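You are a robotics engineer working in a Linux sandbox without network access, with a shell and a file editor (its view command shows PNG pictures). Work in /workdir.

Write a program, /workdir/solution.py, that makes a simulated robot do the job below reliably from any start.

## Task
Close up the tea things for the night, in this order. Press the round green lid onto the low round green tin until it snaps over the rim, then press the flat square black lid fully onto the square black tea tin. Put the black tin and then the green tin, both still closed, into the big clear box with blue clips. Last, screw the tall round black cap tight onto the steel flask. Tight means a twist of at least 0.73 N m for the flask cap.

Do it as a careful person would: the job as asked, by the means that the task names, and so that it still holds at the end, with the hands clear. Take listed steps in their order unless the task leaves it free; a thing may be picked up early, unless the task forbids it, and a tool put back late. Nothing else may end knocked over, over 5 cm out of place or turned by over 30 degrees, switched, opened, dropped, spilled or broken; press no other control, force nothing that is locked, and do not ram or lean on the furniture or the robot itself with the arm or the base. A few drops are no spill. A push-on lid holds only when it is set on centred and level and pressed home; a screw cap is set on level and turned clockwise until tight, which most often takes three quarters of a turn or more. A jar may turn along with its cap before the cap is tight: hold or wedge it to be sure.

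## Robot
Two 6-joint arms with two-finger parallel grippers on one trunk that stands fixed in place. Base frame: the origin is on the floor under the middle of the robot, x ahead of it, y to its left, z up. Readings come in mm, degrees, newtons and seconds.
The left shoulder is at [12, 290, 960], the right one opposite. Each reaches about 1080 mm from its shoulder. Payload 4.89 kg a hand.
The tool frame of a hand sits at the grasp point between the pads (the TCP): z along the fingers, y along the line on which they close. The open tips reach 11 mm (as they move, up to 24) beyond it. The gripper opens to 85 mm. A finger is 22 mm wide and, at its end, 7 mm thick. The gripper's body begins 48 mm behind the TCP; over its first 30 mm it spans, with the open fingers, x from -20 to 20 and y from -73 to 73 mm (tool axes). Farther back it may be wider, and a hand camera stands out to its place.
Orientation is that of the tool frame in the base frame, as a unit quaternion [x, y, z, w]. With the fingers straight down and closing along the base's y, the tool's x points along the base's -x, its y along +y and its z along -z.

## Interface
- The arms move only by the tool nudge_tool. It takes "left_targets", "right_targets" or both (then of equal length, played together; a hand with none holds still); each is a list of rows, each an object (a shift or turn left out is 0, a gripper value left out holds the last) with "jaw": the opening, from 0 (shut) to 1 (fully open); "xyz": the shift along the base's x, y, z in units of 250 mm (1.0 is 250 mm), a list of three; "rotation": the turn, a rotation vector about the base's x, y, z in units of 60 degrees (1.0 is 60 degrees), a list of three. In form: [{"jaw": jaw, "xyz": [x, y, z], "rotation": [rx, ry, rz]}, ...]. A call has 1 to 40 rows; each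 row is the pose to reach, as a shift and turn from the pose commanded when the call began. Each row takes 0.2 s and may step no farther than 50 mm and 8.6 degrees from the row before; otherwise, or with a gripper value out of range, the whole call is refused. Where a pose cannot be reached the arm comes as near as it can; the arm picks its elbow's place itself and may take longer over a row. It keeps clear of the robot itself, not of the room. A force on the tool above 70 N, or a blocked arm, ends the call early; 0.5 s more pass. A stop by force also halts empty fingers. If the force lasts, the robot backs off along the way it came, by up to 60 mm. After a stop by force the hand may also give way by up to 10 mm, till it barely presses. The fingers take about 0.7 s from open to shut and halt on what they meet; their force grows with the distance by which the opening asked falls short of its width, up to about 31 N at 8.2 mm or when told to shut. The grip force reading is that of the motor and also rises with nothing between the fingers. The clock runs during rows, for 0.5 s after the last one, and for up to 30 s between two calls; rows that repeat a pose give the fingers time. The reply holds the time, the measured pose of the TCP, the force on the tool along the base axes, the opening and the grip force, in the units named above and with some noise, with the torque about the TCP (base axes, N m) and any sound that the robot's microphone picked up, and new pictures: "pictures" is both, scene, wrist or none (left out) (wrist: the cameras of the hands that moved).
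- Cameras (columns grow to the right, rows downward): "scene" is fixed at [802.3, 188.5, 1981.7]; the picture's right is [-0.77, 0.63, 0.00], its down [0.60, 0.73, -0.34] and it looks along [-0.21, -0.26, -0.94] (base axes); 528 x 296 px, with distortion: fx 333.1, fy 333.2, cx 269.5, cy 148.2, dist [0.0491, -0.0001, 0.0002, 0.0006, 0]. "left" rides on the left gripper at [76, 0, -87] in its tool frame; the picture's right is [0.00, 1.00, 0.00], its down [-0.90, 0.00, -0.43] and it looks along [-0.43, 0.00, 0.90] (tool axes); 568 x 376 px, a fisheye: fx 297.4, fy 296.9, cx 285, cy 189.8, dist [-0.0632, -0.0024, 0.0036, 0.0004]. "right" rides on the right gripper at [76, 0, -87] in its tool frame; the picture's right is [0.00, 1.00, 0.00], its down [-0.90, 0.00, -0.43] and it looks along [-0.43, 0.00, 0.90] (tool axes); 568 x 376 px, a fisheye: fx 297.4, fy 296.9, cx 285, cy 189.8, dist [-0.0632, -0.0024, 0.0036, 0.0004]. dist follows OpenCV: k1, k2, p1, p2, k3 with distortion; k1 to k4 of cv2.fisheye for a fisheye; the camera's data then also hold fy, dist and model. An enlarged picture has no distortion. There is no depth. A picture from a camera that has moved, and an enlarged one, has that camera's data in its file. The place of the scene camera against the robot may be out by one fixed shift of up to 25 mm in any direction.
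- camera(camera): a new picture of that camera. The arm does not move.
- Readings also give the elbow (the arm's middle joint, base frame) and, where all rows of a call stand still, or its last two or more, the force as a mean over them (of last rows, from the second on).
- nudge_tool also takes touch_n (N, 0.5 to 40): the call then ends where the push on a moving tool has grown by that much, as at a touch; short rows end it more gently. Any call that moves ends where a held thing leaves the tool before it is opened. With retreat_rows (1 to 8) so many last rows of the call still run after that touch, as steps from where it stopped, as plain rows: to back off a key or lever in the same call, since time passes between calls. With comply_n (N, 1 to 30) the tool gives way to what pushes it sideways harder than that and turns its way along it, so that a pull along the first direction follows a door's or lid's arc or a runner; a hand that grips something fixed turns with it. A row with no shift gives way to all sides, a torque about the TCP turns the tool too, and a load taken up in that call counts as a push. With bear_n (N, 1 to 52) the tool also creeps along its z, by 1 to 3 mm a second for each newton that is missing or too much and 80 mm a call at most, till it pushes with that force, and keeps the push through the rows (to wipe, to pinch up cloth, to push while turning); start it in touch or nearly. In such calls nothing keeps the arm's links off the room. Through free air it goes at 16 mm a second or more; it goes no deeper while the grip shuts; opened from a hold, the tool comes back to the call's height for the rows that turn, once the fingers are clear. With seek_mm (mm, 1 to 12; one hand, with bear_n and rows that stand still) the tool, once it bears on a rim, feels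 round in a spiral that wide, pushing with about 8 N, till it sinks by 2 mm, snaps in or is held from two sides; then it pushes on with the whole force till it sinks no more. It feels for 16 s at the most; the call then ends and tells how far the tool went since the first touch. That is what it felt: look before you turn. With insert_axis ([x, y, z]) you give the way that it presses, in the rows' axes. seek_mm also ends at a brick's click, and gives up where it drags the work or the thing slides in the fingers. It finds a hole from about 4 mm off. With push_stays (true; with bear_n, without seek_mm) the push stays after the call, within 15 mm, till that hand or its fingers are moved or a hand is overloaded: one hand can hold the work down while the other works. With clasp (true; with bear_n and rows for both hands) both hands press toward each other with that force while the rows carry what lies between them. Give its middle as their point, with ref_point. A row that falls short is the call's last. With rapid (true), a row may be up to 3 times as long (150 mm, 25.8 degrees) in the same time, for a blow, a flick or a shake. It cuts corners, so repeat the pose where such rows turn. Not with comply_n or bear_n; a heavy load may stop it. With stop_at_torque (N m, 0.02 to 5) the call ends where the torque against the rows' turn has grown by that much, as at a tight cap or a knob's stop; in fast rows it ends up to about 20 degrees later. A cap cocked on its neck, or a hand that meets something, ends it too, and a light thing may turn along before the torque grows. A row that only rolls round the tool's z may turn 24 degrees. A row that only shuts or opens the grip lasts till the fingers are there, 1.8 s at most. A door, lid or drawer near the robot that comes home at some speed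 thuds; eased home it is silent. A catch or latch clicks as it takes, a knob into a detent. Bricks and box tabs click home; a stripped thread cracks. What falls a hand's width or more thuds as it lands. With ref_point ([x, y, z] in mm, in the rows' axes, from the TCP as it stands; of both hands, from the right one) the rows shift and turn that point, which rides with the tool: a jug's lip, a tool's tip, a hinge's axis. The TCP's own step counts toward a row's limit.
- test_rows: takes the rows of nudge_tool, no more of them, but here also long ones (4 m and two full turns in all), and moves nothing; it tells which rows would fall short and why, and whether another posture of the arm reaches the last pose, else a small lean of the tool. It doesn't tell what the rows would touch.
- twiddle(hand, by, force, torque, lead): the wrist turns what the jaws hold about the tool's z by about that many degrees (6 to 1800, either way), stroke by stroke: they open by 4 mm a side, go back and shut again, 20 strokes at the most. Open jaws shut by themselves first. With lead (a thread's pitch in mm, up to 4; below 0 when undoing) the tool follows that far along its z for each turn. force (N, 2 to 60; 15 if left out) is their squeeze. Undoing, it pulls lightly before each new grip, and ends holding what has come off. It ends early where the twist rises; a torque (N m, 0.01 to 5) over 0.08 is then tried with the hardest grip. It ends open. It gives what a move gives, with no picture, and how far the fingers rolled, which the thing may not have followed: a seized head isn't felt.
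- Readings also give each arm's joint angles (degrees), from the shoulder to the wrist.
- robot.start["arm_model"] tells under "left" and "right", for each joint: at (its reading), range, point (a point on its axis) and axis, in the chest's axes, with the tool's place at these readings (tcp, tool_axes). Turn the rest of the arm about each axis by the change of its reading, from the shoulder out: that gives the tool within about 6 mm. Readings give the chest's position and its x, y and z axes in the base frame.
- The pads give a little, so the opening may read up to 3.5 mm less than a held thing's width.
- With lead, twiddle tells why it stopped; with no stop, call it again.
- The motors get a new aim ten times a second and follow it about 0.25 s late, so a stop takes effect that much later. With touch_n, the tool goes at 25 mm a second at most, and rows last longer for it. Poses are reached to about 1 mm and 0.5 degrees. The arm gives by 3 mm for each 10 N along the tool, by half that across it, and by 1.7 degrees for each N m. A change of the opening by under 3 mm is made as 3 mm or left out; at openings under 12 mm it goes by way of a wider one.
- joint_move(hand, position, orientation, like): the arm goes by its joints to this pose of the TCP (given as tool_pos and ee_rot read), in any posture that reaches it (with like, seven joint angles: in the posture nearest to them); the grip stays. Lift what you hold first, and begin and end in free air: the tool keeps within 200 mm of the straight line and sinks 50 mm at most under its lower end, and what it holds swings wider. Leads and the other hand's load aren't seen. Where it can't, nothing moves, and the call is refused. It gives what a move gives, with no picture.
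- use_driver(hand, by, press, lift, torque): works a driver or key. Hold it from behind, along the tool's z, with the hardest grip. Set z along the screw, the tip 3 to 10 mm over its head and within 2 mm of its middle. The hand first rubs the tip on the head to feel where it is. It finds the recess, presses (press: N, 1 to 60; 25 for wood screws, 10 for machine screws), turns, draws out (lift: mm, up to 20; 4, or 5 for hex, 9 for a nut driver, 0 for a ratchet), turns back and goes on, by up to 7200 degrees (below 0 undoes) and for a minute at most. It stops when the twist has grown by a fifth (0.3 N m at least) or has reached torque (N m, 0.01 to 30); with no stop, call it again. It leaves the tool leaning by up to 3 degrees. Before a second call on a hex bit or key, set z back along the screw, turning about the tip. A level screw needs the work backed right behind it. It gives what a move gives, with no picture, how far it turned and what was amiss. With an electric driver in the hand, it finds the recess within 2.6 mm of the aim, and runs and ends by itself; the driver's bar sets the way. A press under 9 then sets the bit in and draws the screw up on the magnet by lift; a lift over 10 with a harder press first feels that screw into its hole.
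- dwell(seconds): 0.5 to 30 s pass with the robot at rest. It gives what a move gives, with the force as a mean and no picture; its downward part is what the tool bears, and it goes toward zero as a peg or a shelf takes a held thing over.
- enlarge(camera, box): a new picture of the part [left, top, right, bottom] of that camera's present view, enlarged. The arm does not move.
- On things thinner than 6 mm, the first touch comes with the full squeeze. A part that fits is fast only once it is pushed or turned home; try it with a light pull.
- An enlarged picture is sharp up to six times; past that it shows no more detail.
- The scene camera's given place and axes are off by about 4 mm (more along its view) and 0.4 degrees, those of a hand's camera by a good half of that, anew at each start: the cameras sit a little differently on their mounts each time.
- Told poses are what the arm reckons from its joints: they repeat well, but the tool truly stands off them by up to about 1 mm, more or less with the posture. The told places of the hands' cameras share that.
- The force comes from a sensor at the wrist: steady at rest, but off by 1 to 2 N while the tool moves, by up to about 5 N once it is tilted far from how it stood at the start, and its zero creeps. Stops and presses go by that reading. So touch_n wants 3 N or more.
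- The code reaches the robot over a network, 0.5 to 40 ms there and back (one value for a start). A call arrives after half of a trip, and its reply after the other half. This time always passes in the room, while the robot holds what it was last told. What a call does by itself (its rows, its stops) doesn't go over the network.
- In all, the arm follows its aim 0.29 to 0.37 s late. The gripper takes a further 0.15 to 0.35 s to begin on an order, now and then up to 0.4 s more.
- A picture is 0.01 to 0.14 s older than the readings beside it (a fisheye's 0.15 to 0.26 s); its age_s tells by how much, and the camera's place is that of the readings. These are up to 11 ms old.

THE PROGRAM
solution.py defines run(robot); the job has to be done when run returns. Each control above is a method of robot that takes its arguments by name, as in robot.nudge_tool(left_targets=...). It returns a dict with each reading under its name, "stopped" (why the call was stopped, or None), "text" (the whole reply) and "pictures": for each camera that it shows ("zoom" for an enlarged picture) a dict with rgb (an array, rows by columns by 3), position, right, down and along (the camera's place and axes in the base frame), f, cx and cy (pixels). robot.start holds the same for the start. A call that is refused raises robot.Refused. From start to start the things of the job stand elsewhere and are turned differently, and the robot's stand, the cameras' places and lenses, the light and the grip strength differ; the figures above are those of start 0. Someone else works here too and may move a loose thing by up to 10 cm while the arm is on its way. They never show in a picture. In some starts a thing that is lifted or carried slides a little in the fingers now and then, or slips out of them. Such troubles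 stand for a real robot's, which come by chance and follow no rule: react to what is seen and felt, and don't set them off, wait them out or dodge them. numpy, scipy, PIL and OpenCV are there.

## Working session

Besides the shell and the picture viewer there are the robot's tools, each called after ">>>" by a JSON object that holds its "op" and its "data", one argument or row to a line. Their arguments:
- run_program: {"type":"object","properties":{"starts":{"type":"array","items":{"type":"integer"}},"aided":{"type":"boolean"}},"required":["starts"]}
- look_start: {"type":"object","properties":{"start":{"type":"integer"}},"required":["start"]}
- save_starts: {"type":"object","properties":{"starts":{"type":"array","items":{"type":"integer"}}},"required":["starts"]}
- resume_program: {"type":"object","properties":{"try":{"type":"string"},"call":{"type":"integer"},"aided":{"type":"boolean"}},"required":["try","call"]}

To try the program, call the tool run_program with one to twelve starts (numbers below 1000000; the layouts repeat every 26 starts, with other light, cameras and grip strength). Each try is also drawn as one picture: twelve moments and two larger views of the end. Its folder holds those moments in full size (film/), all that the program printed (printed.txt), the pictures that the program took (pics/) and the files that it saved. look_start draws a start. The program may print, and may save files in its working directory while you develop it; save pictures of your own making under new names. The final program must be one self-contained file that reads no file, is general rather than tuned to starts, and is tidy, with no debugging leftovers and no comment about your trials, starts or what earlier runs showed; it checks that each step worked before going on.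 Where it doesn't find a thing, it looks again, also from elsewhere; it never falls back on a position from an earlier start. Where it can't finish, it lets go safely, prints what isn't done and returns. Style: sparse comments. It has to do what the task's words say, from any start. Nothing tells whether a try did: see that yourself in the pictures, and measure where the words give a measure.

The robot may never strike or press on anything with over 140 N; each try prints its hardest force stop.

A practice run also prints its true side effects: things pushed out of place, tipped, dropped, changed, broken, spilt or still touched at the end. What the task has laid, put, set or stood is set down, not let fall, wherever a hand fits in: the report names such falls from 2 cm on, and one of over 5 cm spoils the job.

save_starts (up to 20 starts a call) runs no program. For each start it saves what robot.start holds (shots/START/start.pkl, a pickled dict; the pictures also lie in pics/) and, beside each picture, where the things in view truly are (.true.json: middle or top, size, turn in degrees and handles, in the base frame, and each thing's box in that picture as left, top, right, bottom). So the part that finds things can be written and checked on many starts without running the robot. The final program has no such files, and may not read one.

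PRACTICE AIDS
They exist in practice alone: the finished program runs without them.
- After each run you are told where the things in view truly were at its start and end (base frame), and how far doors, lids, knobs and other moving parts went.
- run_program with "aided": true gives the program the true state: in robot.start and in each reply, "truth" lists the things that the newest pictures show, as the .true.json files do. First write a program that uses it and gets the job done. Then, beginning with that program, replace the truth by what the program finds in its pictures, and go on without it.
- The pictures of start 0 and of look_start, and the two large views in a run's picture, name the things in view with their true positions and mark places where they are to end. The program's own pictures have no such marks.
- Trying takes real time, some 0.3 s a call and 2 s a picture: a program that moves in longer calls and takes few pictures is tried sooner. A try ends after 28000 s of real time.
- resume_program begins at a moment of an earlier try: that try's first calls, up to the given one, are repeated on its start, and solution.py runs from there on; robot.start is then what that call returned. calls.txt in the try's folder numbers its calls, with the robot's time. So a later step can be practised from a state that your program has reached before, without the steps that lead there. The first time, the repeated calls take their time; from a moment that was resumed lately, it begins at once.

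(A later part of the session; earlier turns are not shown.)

```bash
cd /workdir && cat src/70_job.py
```

```text
# ---------------------------------------------------------------- the job

TIGHT, TIGHT_ENOUGH = 0.95, 0.83
FLASK_BORNE = 2.8
ATTEMPTS = 5
PROBES = 1.3 * np.array([(0, 0), (-1, 0), (1, 0), (0, 1), (0, -1), (-1, 1), (1, -1), (1, 1), (-1, -1)])


class Job(Rig):

    def __init__(self, robot):
        super().__init__(robot)
        self.loose = {*COVERS, *COVERS.values(), "box"}
        self.flask_home, self.flask_hand, self.unsure = None, None, True

    # -- gripping and letting go

    def back_off(self, hand, distance):
        self.body.follow(hand, [backed(self.body.aim[hand], distance)], 18)

    def let_go(self, hand):
        self.holds.pop(hand, None)
        self.body.jaws(hand, OPEN)
        self.body.aim[hand] = self.body.pose(hand)

    def grasp(self, hand, name, grip, run_up, force, slack=3):
        """From `run_up` away, move in on a thing and grip it; tells whether it is between the pads."""
        body, thing, start = self.body, self.things[name], backed(grip, run_up)
        self.go(hand, start)
        body.settle(hand, start)
        body.feel(hand, (grip - start)[:3], force)
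        short = np.linalg.norm(body.pose(hand)[:3] - grip[:3])
        if short < 2.5 and abs(body.jaws(hand, 0) - 2 * thing.body.half_y) < slack:
            return True
        self.let_go(hand)
        self.back_off(hand, run_up - short)
        return False

    def lift(self, hand, name, height):
        """Raise a gripped thing; tells whether it came along."""
        thing = self.things[name]
        self.holds[hand] = Hold(name, thing, self.body.pose(hand))
        self.handled.add(name)
        try:
            self.body.follow(hand, [raised(self.body.aim[hand], height)], 10)
        except Trouble:
            self.let_go(hand)
            self.back_off(hand, SIDE_RUN_UP if name == "flask" else 25)
            return False
        del self.things[name]
        return True

    def grip_from_above(self, hand, name, pitch, near=None):
        under = [n for n, t in self.things.items() if n != "box" and t.beside(self.things[name].xy) < 0]
        for _ in range(3):
            grip = self.access(hand, grips(self.things[name], pitch), self.things[name], under, near)
            self.locate(hand, name, raised(grip, 70))
            thing = self.things[name]
            grip = self.access(hand, grips(thing, pitch), thing, under, self.body.aim[hand])
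            if self.grasp(hand, name, grip, KINDS[thing.kind].depth + 12, 4, 11 if thing.kind in UPRIGHT else 3):
                return
        raise Trouble(f"the {name} can't be gripped")

    def take(self, hand, name, pitch, near=None):
        for _ in range(4):
            self.grip_from_above(hand, name, pitch, near)
            if self.lift(hand, name, self.world.run_up(self.things[name]) + 15):
                return
        raise Trouble(f"the {name} keeps slipping out of the fingers")

    def hover(self, hand, goal, onto=None, near=None):
        """Bring the held thing over its goal; gives the pose that stands it there."""
        hold, run_up = self.holds[hand], self.world.run_up(goal)
        pose = self.access(hand, hold.placings(goal), goal, [onto], self.body.aim[hand] if near is None else near)
        self.go(hand, raised(pose, run_up))
        self.look(hand)
        pose = self.access(hand, hold.placings(goal), goal, [onto], pose)
        self.go(hand, raised(pose, run_up))
        return pose

    def lower(self, hand, pose):
        """Come down on a pose from above it; gives how far above it the hand was stopped."""
        body = self.body
        body.settle(hand, np.r_[pose[:2], body.aim[hand][2], pose[3:]])
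        for height, step in ((20, 5.0), (-12, 1.1)):
            drop = body.aim[hand][2] - pose[2] - height
            if drop > 5 and body.feel(hand, -drop * UP, 4, step):
                return body.pose(hand)[2] - pose[2]
        return -np.inf

    def leave(self, hand, foot=None):
        """Let go of the held thing where it stands, and draw back clear of it."""
        hold = self.holds[hand]
        thing = hold.thing(self.body.pose(hand))
        self.things[hold.name] = thing = thing if foot is None else replace(thing, foot=foot)
        self.let_go(hand)
        rise = KINDS[thing.kind].depth + max(self.world.run_up(thing) - thing.body.height, 0) + 20
        self.back_off(hand, SIDE_RUN_UP if hold.name == "flask" else rise)

    def set_down(self, hand, spot):
        if not -8 < self.lower(hand, self.hover(hand, spot)) < 20:
            self.back_off(hand, 25)
            raise Trouble(f"the {spot.kind} does not come to stand on the bench")
        self.leave(hand, BENCH)

    def fetch(self, name, goal, onto=None):
        """Take a thing with the hand that can bring it to the goal. Where no grip serves both ends,
        set it down on the way first, or else stand the flask aside."""
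        for _ in range(4):
            _, hand, pitch = self.world.carry(name, goal, onto)
            if hand is not None:
                self.park(other(hand))
                self.take(hand, name, pitch)
                return hand
            spot = self.world.relay(name, goal, onto)
            if spot is not None:
                self.move(name, spot)
            else:
                self.stand_flask_aside(name, goal, onto)
        raise Trouble(f"the {name} can't be brought to its place")

    def move(self, name, spot):
        if spot is None:
            raise Trouble(f"there is no better place for the {name}")
        self.set_down(self.fetch(name, spot), spot)

    def set_on(self, hand, vessel, above, near=None):
        """Bring the held cover down onto its vessel until it snaps or is at most `above` its seat.
        Where it catches on the rim, try a little to each side."""
        body, hold, snaps = self.body, self.holds[hand], self.body.snaps
        goal = seat(self.things[vessel], COVERS[vessel])
        self.locate(hand, vessel, raised(self.access(hand, hold.placings(goal), goal, [vessel], near), 90))
        goal = seat(self.things[vessel], COVERS[vessel])
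        pose = self.hover(hand, goal, vessel, near)
        for aside in PROBES:
            if any(aside):
                pose = min((unwound(hand, p) for p in hold.placings(goal)), key=lambda p: leg_length(p, pose))
                body.follow(hand, [raised(body.aim[hand], 4), np.r_[pose[:2], body.aim[hand][2] + 4, pose[3:]]], 10)
            proud = self.lower(hand, pose + np.r_[turn2(pose[3]) @ aside, 0, 0, 0, 0])
            if proud > above:
                self.look(hand)
                proud = hold.thing(body.pose(hand)).foot - goal.foot
            if body.snaps > snaps or -6 < proud <= above:
                return
            if proud < 0:
                break
        self.back_off(hand, 35)
        raise Trouble(f"the {COVERS[vessel]} does not go onto the {vessel}")

    def press(self, hand, name):
        """Press the middle of a thing's top with the shut fingers; gives how much higher it is than expected."""
        body, thing = self.body, self.things[name]
        options = [self.world.access(hand, presses(thing, pitch), thing, [name], near=body.aim[hand])
                   for pitch in PITCHES]
        room, pose = max(options, key=lambda option: option[0] - abs(option[1][4]))
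        if room < LEAST_ROOM:
            raise Trouble(f"the {hand} hand has no room to press on the {name}")
        self.go(hand, raised(pose, 20))
        body.jaws(hand, 0)
        if body.feel(hand, -28 * UP, 4, 2.5) and body.pose(hand)[2] - pose[2] < 6:
            body.feel(hand, -24 * UP, 24, 1.5)
        proud = body.pose(hand)[2] - pose[2]
        self.back_off(hand, 20)
        body.jaws(hand, OPEN)
        return proud

    def approach(self, name):
        """Find a thing's exact place with a hand that gets at it; gives that hand."""
        hand = self.world.carry(name, self.things[name])[1] or "left"
        self.park(other(hand))
        self.locate(hand, name)
        return hand

    # -- things that have fallen

    def fallen(self, name):
        """Whether a thing that has been handled lies on its side, or upside down. The fingertips sink
        into an upturned cover."""
        if name not in self.handled or name not in self.things:
            return False
        hand = self.approach(name)
        return self.things[name].kind in UPRIGHT or name not in COVERS and self.press(hand, name) < -6

    def right_way_up(self, name):
        for _ in range(4):
            if not self.fallen(name):
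                return
            self.turn_over(name)
        raise Trouble(f"the {name} does not come to stand upright")

    def grip_by_top(self, hand, name):
        """Grip a fallen thing for its swings, and give these. The wider end of a lying tin is its top."""
        thing = self.things[name]
        for turn in (0, 180):
            self.things[name] = replace(thing, yaw=thing.yaw + turn)
            room, _, poses = self.world.turnover(name, [hand])
            if room >= LEAST_ROOM - 2 and self.grasp(hand, name, poses[0], TURN_RISE, 4):
                return poses
        raise Trouble(f"the {name} can't be turned over")

    def turn_over(self, name):
        if self.world.turnover(name)[0] < LEAST_ROOM:
            self.move(name, self.world.elsewhere(name, lambda world: world.turnover(name)[0] > LEAST_ROOM + 1))
        body, hand = self.body, self.world.turnover(name)[1]
        self.park(other(hand))
        self.locate(hand, name)
        poses, thing = self.grip_by_top(hand, name), self.things[name]
        for grip, rest in zip(poses[::2], poses[1::2]):
            if body.width(hand) > OPEN - 2:
                body.follow(hand, [grip], 24)
                body.jaws(hand, 0)
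            body.follow(hand, [raised(grip, 55), raised(rest, 25)], 14)
            body.feel(hand, -25 * UP, 3, 2.0)
            self.let_go(hand)
        self.things[name] = thing.at(body.pose(hand), kind=UPRIGHT.get(thing.kind, thing.kind))
        self.back_off(hand, TURN_RISE)

    # -- the tins

    def close_tin(self, tin):
        lid, snaps = COVERS[tin], self.body.snaps
        for _ in range(3):
            self.right_way_up(lid)
            if lid in self.things:
                hand = self.lay_lid(tin)
                self.locate(hand, tin, raised(self.body.aim[hand], 40))
            else:
                hand = self.approach(tin)
            proud = self.press(hand, tin)
            if abs(proud) <= (6 if self.body.snaps > snaps else 3):
                self.loose.discard(lid)
                return
            self.take_lid_off(tin, max(proud, 0))
        raise Trouble(f"the {lid} does not go home")

    def take_lid_off(self, tin, proud):
        """Lay a lid that sits crooked back on the bench, where it comes to lie level."""
        lid, self.things[tin] = COVERS[tin], replace(self.things[tin], kind=tin)
        home = seat(self.things[tin], lid)
        self.things[lid] = replace(home, foot=home.foot + proud)
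        self.move(lid, self.world.elsewhere(lid, lambda world: world.carry(lid, home, tin)[0] >= 2 * FAIR_ROOM))

    def lay_lid(self, tin):
        """Set a tin's lid on it and push it down; gives the hand that did."""
        lid, snaps = COVERS[tin], self.body.snaps
        hand = self.fetch(lid, seat(self.things[tin], lid), tin)
        self.set_on(hand, tin, 5, self.body.aim[hand])
        if self.body.snaps == snaps:
            self.body.feel(hand, -10 * UP, 10, 1.2)
        self.leave(hand)
        self.things[tin] = closed(self.things[tin])
        del self.things[lid]
        return hand

    def stow_tin(self, tin):
        self.right_way_up(tin)
        if self.floor is None:
            hand = min(HANDS, key=lambda h: np.linalg.norm(self.things["box"].xy - shoulder(h)))
            self.park(other(hand))
            self.study_box(hand)
        place = self.world.box_spot(tin, self.floor)
        hand = self.fetch(tin, self.world.in_box(tin, place))
        goal = self.world.in_box(tin, place)
        pose = self.access(hand, self.holds[hand].placings(goal), goal, [], self.body.aim[hand])
        self.go(hand, raised(pose, self.world.run_up(goal) + 30))
        self.follow_box(self.look(hand, "box"))
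        goal = self.world.in_box(tin, place)
        above = self.lower(hand, self.hover(hand, goal))
        if not -8 < above < 20:
            self.back_off(hand, self.world.run_up(goal) - max(above, -10))
            self.floor = None
            raise Trouble(f"the {tin} does not come to stand in the box")
        self.leave(hand)
        self.locate(hand, "box", self.body.aim[hand])
        self.locate(hand, tin, self.body.aim[hand])
        if not self.world.boxed(self.things[tin]):
            raise Trouble(f"the {tin} is not in the box")
        self.loose.discard(tin)

    # -- the flask

    def hold_flask(self, hand):
        self.park(other(hand))
        for _ in range(3):
            flask = self.things["flask"]
            grip = self.access(hand, side_grips(flask), flask, ["flask"])
            self.locate(hand, "flask", raised(grip, 150))
            flask = self.things["flask"]
            grip = self.access(hand, side_grips(flask), flask, ["flask"])
            self.go(hand, backed(grip, SIDE_RUN_UP))
            seen, quality = refine([self.look(hand)], flask, (4, 2, 1.2))
            across = turn2(grip[3])[:, 1] @ (seen.xy - flask.xy)
            if quality > 0.4 and abs(across) < 3 and self.grasp(hand, "flask", grip, SIDE_RUN_UP, 3):
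                self.flask_hand, self.flask_home = self.flask_hand or hand, self.flask_home or flask
                return
        raise Trouble("the flask can't be gripped")

    def carry_flask(self, hand, grip):
        """Carry the gripped flask just above the bench, in short legs, until the hand is over this grip
        or no longer bears its weight, and stand it. Tells whether it hung free all the way."""
        body = self.body
        empty = body.weight(hand)
        if not self.lift(hand, "flask", 18):
            return False
        legs = list(sampled(self.way(hand, np.r_[grip[:2], body.aim[hand][2], grip[3:]], 40), 22)[1:])
        while (hanging := body.weight(hand) - empty > FLASK_BORNE) and legs:
            body.follow(hand, [legs.pop(0)], 14)
        if hanging and not body.feel(hand, -30 * UP, 4, 2.0):
            raise Trouble("the flask does not come to stand on the bench")
        if hanging:
            self.things["flask"] = replace(self.holds[hand].thing(body.pose(hand)), foot=BENCH)
            self.renew_grip(hand)
        else:
            self.leave(hand, BENCH)
        return hanging

    def renew_grip(self, hand):
        """Let the flask settle, and grip it again at the usual height."""
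        self.let_go(hand)
        aim = self.body.aim[hand]
        self.body.follow(hand, [np.r_[aim[:2], BENCH + FLASK_GRIP, aim[3:]]], 10)
        if abs(self.body.jaws(hand, 0) - 2 * self.things["flask"].body.half_y) > 3:
            raise Trouble("the flask is not between the pads")

    def move_flask(self, hand, spot, choose_grip=None):
        """Bring the flask to a spot, and end up holding it there."""
        for _ in range(10):
            if self.body.width(hand) > OPEN - 2:
                self.hold_flask(hand)
            if np.linalg.norm(spot.xy - self.things["flask"].xy) < 10:
                return
            grip = choose_grip() if choose_grip else self.world.changed("flask", spot).flask_access(hand)[1]
            if self.carry_flask(hand, grip):
                return
        raise Trouble("the flask keeps slipping in the fingers")

    def release_flask(self, hand):
        if self.body.width(hand) < OPEN - 2:
            self.let_go(hand)
            self.back_off(hand, SIDE_RUN_UP)

    def stand_flask_aside(self, name, goal, onto):
        """Move the flask to where it lets a hand get at a thing and at its goal."""
        hand = self.flask_hand or max(HANDS, key=lambda h: self.world.flask_access(h)[0])

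        def serves(world):
            return (world.flask_access(hand)[0] >= FAIR_ROOM and world.in_reach(self.things[name], [name])
                    and world.in_reach(goal, [name, onto]))

        spot = None if serves(self.world) else self.world.elsewhere("flask", serves)
        if spot is None:
            raise Trouble(f"the {name} can't be brought to its place")
        self.move_flask(hand, spot)
        self.release_flask(hand)

    def cap_flask(self):
        self.right_way_up("cap")
        plan = self.world.capping([self.flask_hand] if self.flask_hand else HANDS)
        carrier, holder, turner = plan.carrier, plan.holder, other(plan.holder)
        if plan.cap_spot:
            self.move("cap", plan.cap_spot)
        self.hold_flask(carrier)
        spot = self.world.capping([carrier], [holder]).flask_spot
        self.move_flask(carrier, spot)
        if carrier != holder:
            self.release_flask(carrier)
            self.hold_flask(holder)
        wound = make_pose(spot.xy, 0, stroke_limits(turner, spot.xy)[0])
        if "cap" in self.things:
            self.take(turner, "cap", 0, wound)
            self.set_on(turner, "flask", 8, wound)
        else:
            self.grip_from_above(turner, "flask", 0, wound)
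        self.tighten(turner)
        self.back_off(turner, 45)
        self.park(turner)
        if carrier != holder:
            self.release_flask(holder)

    def tighten(self, hand):
        """Turn the gripped cap clockwise, stroke by stroke, until it is tight."""
        body = self.body
        axis = self.holds[hand].thing(body.pose(hand)).xy if hand in self.holds else body.pose(hand)[:2]
        high, low = stroke_limits(hand, axis)
        idle = body.readings[f"{hand}_moment"][2]

        def turn(angles, **options):
            at = body.aim[hand]
            poses = [np.r_[axis + turn2(-a) @ (at[:2] - axis), at[2], at[3] - a, at[4:]] for a in angles]
            return body.play(hand, poses, **options)

        def make_room(angle):
            if body.aim[hand][3] - low < angle:
                self.let_go(hand)
                pose = make_pose(axis, grips(self.things["flask"], 0)[0, 2], high)
                body.follow(hand, [pose])
                body.settle(hand, pose)
                if abs(body.jaws(hand, 0) - 2 * KINDS["cap"].body.half_y) > 3:
                    raise Trouble("the cap is not between the pads")

        def binds():
            angles = np.arange(4, min(body.aim[hand][3] - low, 100), 4)
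            return turn(angles, bear_n=5, stop_at_torque=0.25)["stopped"]

        if hand in self.holds:
            start = body.aim[hand][3]
            if binds():
                turn(np.arange(-4, body.aim[hand][3] - start - 12, -4))
                self.back_off(hand, 35)
                raise Trouble("the cap binds before it is down")
            del self.holds[hand]
            self.things["flask"] = closed(self.things["flask"])
            self.loose.discard("cap")
        for _ in range(10):
            make_room(25)
            if binds():
                break
        most, twists = 0.0, 0
        while most < TIGHT and twists < 26:
            make_room(3)
            most, twists = max(most, turn([1.5, 3, 3])[f"{hand}_moment"][2] - idle), twists + 1
        self.let_go(hand)
        if most < TIGHT_ENOUGH:
            self.back_off(hand, 45)
            raise Trouble(f"the cap is only as tight as {most:.2f} N m")

    def put_flask_back(self):
        hand, home = self.flask_hand, replace(self.flask_home, kind=self.things["flask"].kind)

        def unturning_grip():
            spin = wrap(self.body.aim[hand][3] + home.yaw - self.things["flask"].yaw)
            poses = side_grips(home)
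            return self.access(hand, poses[np.argsort(np.abs(poses[:, 3] - spin))[:5]], home, ["flask"])

        if np.linalg.norm(home.xy - self.things["flask"].xy) > 15:
            if self.body.width(hand) < OPEN - 2:
                self.renew_grip(hand)
            self.move_flask(hand, home, unturning_grip)
        self.release_flask(hand)

    # -- the whole

    def make_safe(self):
        """Set down what is held, open the hands and bring them clear."""
        for hand in HANDS:
            hold = self.holds.get(hand)
            if hold is not None and self.body.width(hand) > 60:
                if hold.name == "flask":
                    self.body.feel(hand, -100 * UP, 4, 2.5)
                    self.leave(hand, BENCH)
                else:
                    origin = replace(hold.origin, foot=BENCH)
                    spots = [origin] + self.world.changed(hold.name, origin).free_spots(hold.name, 45)[:40]
                    roomy = [self.world.access(hand, hold.placings(s), s, [])[0] >= LEAST_ROOM for s in spots]
                    self.set_down(hand, spots[np.argmax(roomy)])
            elif self.body.width(hand) < OPEN - 2:
                self.let_go(hand)
                self.back_off(hand, SIDE_RUN_UP if self.body.aim[hand][4] > 60 else 50)
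        for hand in sorted(HANDS, key=lambda h: -self.body.aim[h][2]):
            self.park(hand)

    def perform(self, step, needed=None):
        """Do a step. After trouble, take stock and try again once the needed things are found."""
        for _ in range(ATTEMPTS):
            try:
                if self.unsure:
                    self.make_safe()
                    self.survey(sorted(self.loose), sorted(needed or self.loose))
                    if self.world.fence is None:
                        self.world.mark_out()
                step()
                self.unsure = False
                return True
            except Trouble as trouble:
                print(f"Trouble: {trouble}.")
                self.unsure = True
        return False


def run(robot):
    job = Job(robot)
    steps = [("closing the green tin", lambda: job.close_tin("green tin")),
             ("closing the black tin", lambda: job.close_tin("black tin")),
             ("putting the black tin into the box", lambda: job.stow_tin("black tin")),
             ("putting the green tin into the box", lambda: job.stow_tin("green tin")),
             ("screwing the cap onto the flask", job.cap_flask)]
    while steps and job.perform(steps[0][1]):
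        del steps[0]
    undone = [text for text, _ in steps]
    if job.flask_home and not job.perform(job.put_flask_back, ["flask"]):
        undone.append("putting the flask back")
    try:
        job.make_safe()
    except Trouble as trouble:
        print(f"The hands may not be clear: {trouble}.")
    print("Not done: " + ", ".join(undone) + "." if undone else "Done.")
```

```bash
cd /workdir && for f in 10_things 40_vision 50_plans 60_sight 70_job; do echo "=== $f"; diff src_v3/$f.py src/$f.py; done; cat dev/h_cap.py; cat dev/sub.py
```

```text
=== 10_things
16a17,20
>     @property
>     def period(self):
>         return 90.0 if self.half_x == self.half_y else 180.0
> 
60a65,68
>     "lying cap": Kind(Shape(23, 37.5, 2, 75), Shape(25, 37.5, 6, 37.5), "black", None, 42),
>     "lying green tin": Kind(Shape(24, 39.5, 2, 78), Shape(26, 37.5, 6, 38), "green", None, 42),
>     "upturned green tin": Kind(disc(79, 48), disc(71.1, 47.5), "green", disc(77.1, 0.8), 22),
>     "lying black tin": Kind(Shape(58, 41, 2, 80), Shape(59, 38, 6, 39), "printed", None, 28),
63a72,73
> UPRIGHT = {"lying cap": "cap", "lying green tin": "closed green tin", "upturned green tin": "closed green tin",
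>            "lying black tin": "closed black tin"}
=== 40_vision
74a75
>     inside, ring = radius < 0.8 * min(rim.half_x, rim.half_y), abs(radius - max(rim.half_x, rim.half_y) - 14) < 6
94d94
<         inside, ring = radius < 0.8 * rim.half_y, abs(radius - rim.half_x - 14) < 6
101,102c101
<     period = 90 if rim.half_x == rim.half_y else 180
<     yaws = [0.0] if rim.round else np.arange(-period / 2, period / 2, 3.0 if period == 180 else 6.0)
---
>     yaws = [0.0] if rim.round else np.arange(-rim.period / 2, rim.period / 2, 3.0 if kind == "box" else 6.0)
123a123,125
>     if kind in UPRIGHT:  # a flat rim is only a rough guide to a fallen thing
>         fits = [refine(views, thing, (24.0, 14.0, 8.0, 4.0, 2.0, 1.2)) for _, thing in found]
>         return [(quality - 0.3, thing) for thing, quality in fits]
126a129,143
> def lying_outline(kind, eye, count):
>     """The outline that a thing on its side, its top toward +x, casts from an eye onto the level of its axis."""
>     spec, canvas = KINDS[UPRIGHT[kind]], np.zeros((900, 900), np.uint8)
>     wall = KINDS[UPRIGHT[kind].removeprefix("closed ")].rim
>     for part in ([(wall, 0), (wall, wall.height)], [(spec.hem, spec.hem.height), (spec.rim, spec.rim.height)]):
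>         points = np.array([(at - spec.body.height / 2, y, z) for ring, at in part for y, z in ring.outline(60)[0]])
>         cast = eye[:2] + (points - eye)[:, :2] * eye[2] / (eye[2] - points[:, 2:])
>         cv2.fillConvexPoly(canvas, cv2.convexHull(np.int32(3 * cast + 450.5)), 1)
>     loop = cv2.findContours(canvas, cv2.RETR_EXTERNAL, cv2.CHAIN_APPROX_NONE)[0][0][:, 0]
>     points = np.c_[(loop[np.arange(count) * len(loop) // count] - 450) / 3, np.zeros(count)]
>     tangents = np.roll(points, 1, 0) - np.roll(points, -1, 0)
>     tangents /= np.linalg.norm(tangents, axis=1, keepdims=True)
>     return points, np.cross(tangents, UP), tangents
> 
> 
131a149,150
>     if kind.startswith("lying"):
>         return lying_outline(kind, eye, count)
151c170
< def find_edges(view, points, normals, tangents, reach, dark):
---
> def find_edges(view, points, normals, tangents, reach, colour):
167c186
<     if dark:
---
>     if colour == "black":
169a189,190
>     if colour == "printed":  # the outermost edge, not that of a label
>         merit += peaks * (power > 0.04) * (offsets + 2 * span)
191,192c212,213
<             dark = KINDS[kind].colour == "black" and view.position[2] > top[2]
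<             edges = find_edges(view, points @ turn.T + top, normals @ turn.T, tangents @ turn.T, reach, dark)
---
>             colour = KINDS[kind].colour if view.position[2] > top[2] else None
>             edges = find_edges(view, points @ turn.T + top, normals @ turn.T, tangents @ turn.T, reach, colour)
217c238
<     """The exact place of a standing thing, and how well its outline fits."""
---
>     """The exact place of a thing at rest, and how well its outline fits."""
219c240
<     shifts = [(0, 0)]
---
>     starts = [(0, 0, 0), (0, 0, 180)] if thing.kind.startswith("lying") else [(0, 0, 0)]
221c242
<         shifts, reaches = np.mgrid[-7:8:7, -7:8:7].reshape(2, -1).T, (3.5, 2.0, 1.2)
---
>         starts, reaches = product((-7, 0, 7), (-7, 0, 7), [0]), (3.5, 2.0, 1.2)
223c244,245
<                         [*(thing.rim_middle + [dx, dy, 0]), thing.yaw], spread, reaches) for dx, dy in shifts]
---
>                         [*(thing.rim_middle + [dx, dy, 0]), thing.yaw + turn], spread, reaches)
>             for dx, dy, turn in starts]
=== 50_plans
8c8
< SHUT_TIP, TURN_RISE = 24.0, 65.0
---
> SHUT_TIP, TURN_RISE, PIVOT = 24.0, 65.0, 18.0
22c22,28
<     return np.arange(0, 360, 15.0) if thing.body.round else thing.yaw + np.arange(0, 360, 90.0)
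---
>     return np.arange(0, 360, 15.0) if thing.body.round else thing.yaw + np.arange(0, 360, thing.body.period)
> 
> 
> def postures(kind):
>     """This kind, and the others that the same thing may show as after a fall."""
>     upright = UPRIGHT.get(kind, kind)
>     return [kind] + [k for k in (upright, *UPRIGHT) if k != kind and UPRIGHT.get(k, k) == upright]
39,49c45,60
< def swings(cover, spin):
<     """Where to grip an upturned cover and where to let go of it, in turns. A lid is swung about the pads
<     until it stands on its edge and leans over; the cap goes by way of its side."""
<     if cover.kind == "cap":
<         stages = ((23, -50), (34, 40), (37.5, -50), (20, 40))
<         poses = np.array([make_pose(cover.xy, BENCH + height, spin, pitch) for height, pitch in stages])
<         poses[:, :3] -= rotation(poses).apply([0, 0, 8])
<         return poses
<     off_centre, pitch, height = (4, 54, 42) if cover.body.round else (20, 59, 54)
<     xy = cover.xy + off_centre * turn2(spin)[:, 0]
<     return np.array([make_pose(xy, grips(cover, -57)[0, 2], spin, -57), make_pose(xy, BENCH + height, spin, pitch)])
---
> def swings(thing, spin):
>     """Where to grip a fallen thing and where to let go of it, in turns, to swing it upright about the pads.
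>     A lid is stood on its edge so that it leans over; another upturned thing goes by way of its side."""
>     if thing.kind.endswith("lid"):
>         off_centre, pitch, height = (4, 54, 42) if thing.body.round else (20, 59, 54)
>         xy = thing.xy + off_centre * turn2(spin)[:, 0]
>         return np.array([make_pose(xy, grips(thing, -57)[0, 2], spin, -57), make_pose(xy, BENCH + height, spin, pitch)])
>     length, radius = KINDS[UPRIGHT.get(thing.kind, thing.kind)].body.height, thing.body.half_y
>     xy, heights, pitches = thing.xy, [PIVOT, radius - 3, radius, length - PIVOT - 3], [-50, 40, -50, 40]
>     if not thing.body.round:
>         to_top = turn2(thing.yaw)[:, 0]
>         xy, heights = xy + (length / 2 - PIVOT) * to_top, heights[2:]
>         pitches = [-50, 40] if to_top @ turn2(spin)[:, 0] > 0 else [40, -50]
>     poses = np.array([make_pose(xy, BENCH + height, spin, pitch) for height, pitch in zip(heights, pitches)])
>     poses[:, :3] -= rotation(poses).apply([0, 0, 8])
>     return poses
92c103
<         self.things, self.fence, self.work_area = {}, None, None
---
>         self.things, self.front, self.fence, self.work_area = {}, 0.0, None, None
97,99c108,110
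<         front = min(x for x, _ in places)
<         sides = ConvexHull(places + [(front - 1, y) for _, y in places]).equations - [0, 0, 30]
<         self.work_area = np.r_[sides, [[-1, 0, front + 10]]]
---
>         self.front = min(x for x, _ in places)
>         sides = ConvexHull(places + [(self.front - 1, y) for _, y in places]).equations - [0, 0, 30]
>         self.work_area = np.r_[sides, [[-1, 0, self.front + 10]]]
175c186
<         """The best (room, hand, poses) of the `swings` for an upturned cover."""
---
>         """The best (room, hand, poses) of the `swings` for a fallen thing."""
=== 60_sight
16c16
<         self.holds, self.mounts, self.floor = {}, {}, None
---
>         self.holds, self.mounts, self.floor, self.handled = {}, {}, None, set()
48c48,49
<             self.check_hold(self.holds[hand], pose, view)
---
>             if self.holds[hand].origin.kind not in UPRIGHT:
>                 self.check_hold(self.holds[hand], pose, view)
76a78,80
>     def possible(self, name, kind):
>         return postures(kind) if name in self.handled else [kind]
> 
93c97
<         self.things.update({name: thing for name, thing in found.items() if thing is not None})
---
>         self.things.update({name: replace(thing, foot=BENCH) for name, thing in found.items() if thing is not None})
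100c104
<             return search(views, kind, SEARCH_LOW, SEARCH_HIGH, cell=3.0)
---
>             return search(views, kind, np.maximum(SEARCH_LOW, [self.world.front - 110, -np.inf]), SEARCH_HIGH, 3.0)
108c112,113
<         scored = [(score, name, thing) for name in names for score, thing in candidates(kinds[name])]
---
>         scored = [(score, name, thing) for name in names for kind in self.possible(name, kinds[name])
>                   for score, thing in candidates(kind)]
110c115
<             least = 0.2 if name in COVERS else 0.3
---
>             least = 0.2 if thing.kind in COVERS else 0.3
128,134c133,142
<         for score, guess in search([view], thing.kind, thing.xy - 140, thing.xy + 140, 2.0, thing.foot, 3):
<             if score > max(0.25, best_merit) and all(t.beside(guess.xy) > 10 for t in neighbours):
<                 guess, quality = refine([view], guess, depth_error=0.3 if level_known else 4.0)
<                 expected = just_seen and np.linalg.norm(guess.xy - thing.xy) < 12
<                 if quality > (0.5 if expected else 0.6 if name == "box" else 0.7) and score * quality > best_merit:
<                     best, best_merit = replace(guess, yaw=thing.yaw) if thing.body.round else guess, score * quality
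<         return replace(best, foot=thing.foot) if best and (level_known or not view.mount.any()) else best
---
>         for kind in self.possible(name, thing.kind):
>             for score, guess in search([view], kind, thing.xy - 140, thing.xy + 140, 2.0, thing.foot, 3):
>                 if score > max(0.25, best_merit) and all(t.beside(guess.xy) > 10 for t in neighbours):
>                     guess, quality = refine([view], guess, depth_error=0.3 if level_known else 4.0)
>                     expected = just_seen and np.linalg.norm(guess.xy - thing.xy) < 12
>                     if quality > (0.5 if expected else 0.6 if name == "box" else 0.7) and score * quality > best_merit:
>                         best, best_merit = replace(guess, yaw=thing.yaw) if guess.body.round else guess, score * quality
>             if best:
>                 return replace(best, foot=thing.foot) if level_known or not view.mount.any() else best
>         return None
=== 70_job
15,17c15,16
<         self.loose = set(KINDS) - {kind for kind in KINDS if kind.startswith("closed")}
<         self.handled, self.unsure = set(), True
<         self.flask_home, self.flask_hand = None, None
---
>         self.loose = {*COVERS, *COVERS.values(), "box"}
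>         self.flask_home, self.flask_hand, self.unsure = None, None, True
29c28
<     def grasp(self, hand, name, grip, run_up, force):
---
>     def grasp(self, hand, name, grip, run_up, force, slack=3):
36c35
<         if short < 2.5 and abs(body.jaws(hand, 0) - 2 * thing.body.half_y) < 3:
---
>         if short < 2.5 and abs(body.jaws(hand, 0) - 2 * thing.body.half_y) < slack:
63c62
<             if self.grasp(hand, name, grip, KINDS[thing.kind].depth + 12, 4):
---
>             if self.grasp(hand, name, grip, KINDS[thing.kind].depth + 12, 4, 11 if thing.kind in UPRIGHT else 3):
177c176
<     # -- covers that have fallen
---
>     # -- things that have fallen
179,182c178,188
<     def right_way_up(self, cover):
<         """A cover that has been handled may lie upside down; then the fingertips sink into it."""
<         for _ in range(3):
<             if cover not in self.handled or cover not in self.things or self.press(self.approach(cover), cover) > -6:
---
>     def fallen(self, name):
>         """Whether a thing that has been handled lies on its side, or upside down. The fingertips sink
>         into an upturned cover."""
>         if name not in self.handled or name not in self.things:
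>             return False
>         hand = self.approach(name)
>         return self.things[name].kind in UPRIGHT or name not in COVERS and self.press(hand, name) < -6
> 
>     def right_way_up(self, name):
>         for _ in range(4):
>             if not self.fallen(name):
184,185c190,191
<             self.turn_over(cover)
<         raise Trouble(f"the {cover} stays upside down")
---
>             self.turn_over(name)
>         raise Trouble(f"the {name} does not come to stand upright")
187,190c193,206
<     def turn_over(self, cover):
<         if self.world.turnover(cover)[0] < LEAST_ROOM:
<             self.move(cover, self.world.elsewhere(cover, lambda world: world.turnover(cover)[0] > LEAST_ROOM + 1))
<         body, hand = self.body, self.world.turnover(cover)[1]
---
>     def grip_by_top(self, hand, name):
>         """Grip a fallen thing for its swings, and give these. The wider end of a lying tin is its top."""
>         thing = self.things[name]
>         for turn in (0, 180):
>             self.things[name] = replace(thing, yaw=thing.yaw + turn)
>             room, _, poses = self.world.turnover(name, [hand])
>             if room >= LEAST_ROOM - 2 and self.grasp(hand, name, poses[0], TURN_RISE, 4):
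>                 return poses
>         raise Trouble(f"the {name} can't be turned over")
> 
>     def turn_over(self, name):
>         if self.world.turnover(name)[0] < LEAST_ROOM:
>             self.move(name, self.world.elsewhere(name, lambda world: world.turnover(name)[0] > LEAST_ROOM + 1))
>         body, hand = self.body, self.world.turnover(name)[1]
192,195c208,209
<         self.locate(hand, cover)
<         room, _, poses = self.world.turnover(cover, [hand])
<         if room < LEAST_ROOM - 2 or not self.grasp(hand, cover, poses[0], TURN_RISE, 4):
<             raise Trouble(f"the {cover} can't be turned over")
---
>         self.locate(hand, name)
>         poses, thing = self.grip_by_top(hand, name), self.things[name]
202a217
>         self.things[name] = thing.at(body.pose(hand), kind=UPRIGHT.get(thing.kind, thing.kind))
242a258
>         self.right_way_up(tin)

# harness: resume with the tins stowed and the cap dropped
def _run(robot):
    job = Job(robot)
    job.make_safe()
    job.loose = {"box", "cap", "flask"}
    job.survey(sorted(job.loose), sorted(job.loose))
    b = job.things["box"]
    job.things["a"], job.things["b"], job.things["c"] = Thing("green lid", b.x - 200, b.y + 310), Thing("green lid", b.x - 150, b.y + 620), Thing("green lid", b.x + 200, b.y + 600)
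    job.world.mark_out()
    for k in "abc": del job.things[k]
    job.handled.add("cap"); job.unsure = False
    print(job.perform(job.cap_flask))
    print(job.perform(job.put_flask_back, ["flask"]))
    job.make_safe()
def sub(path, old, new, count=1):
    path='/workdir/'+path
    s=open(path).read(); assert old in s,(path,old); open(path,'w').write(s.replace(old,new,count))
def between(path, a, b, new):
    path='/workdir/'+path
    s=open(path).read(); i=s.index(a); j=s.index(b,i) if b else len(s); open(path,'w').write(s[:i]+new+s[j:])
```

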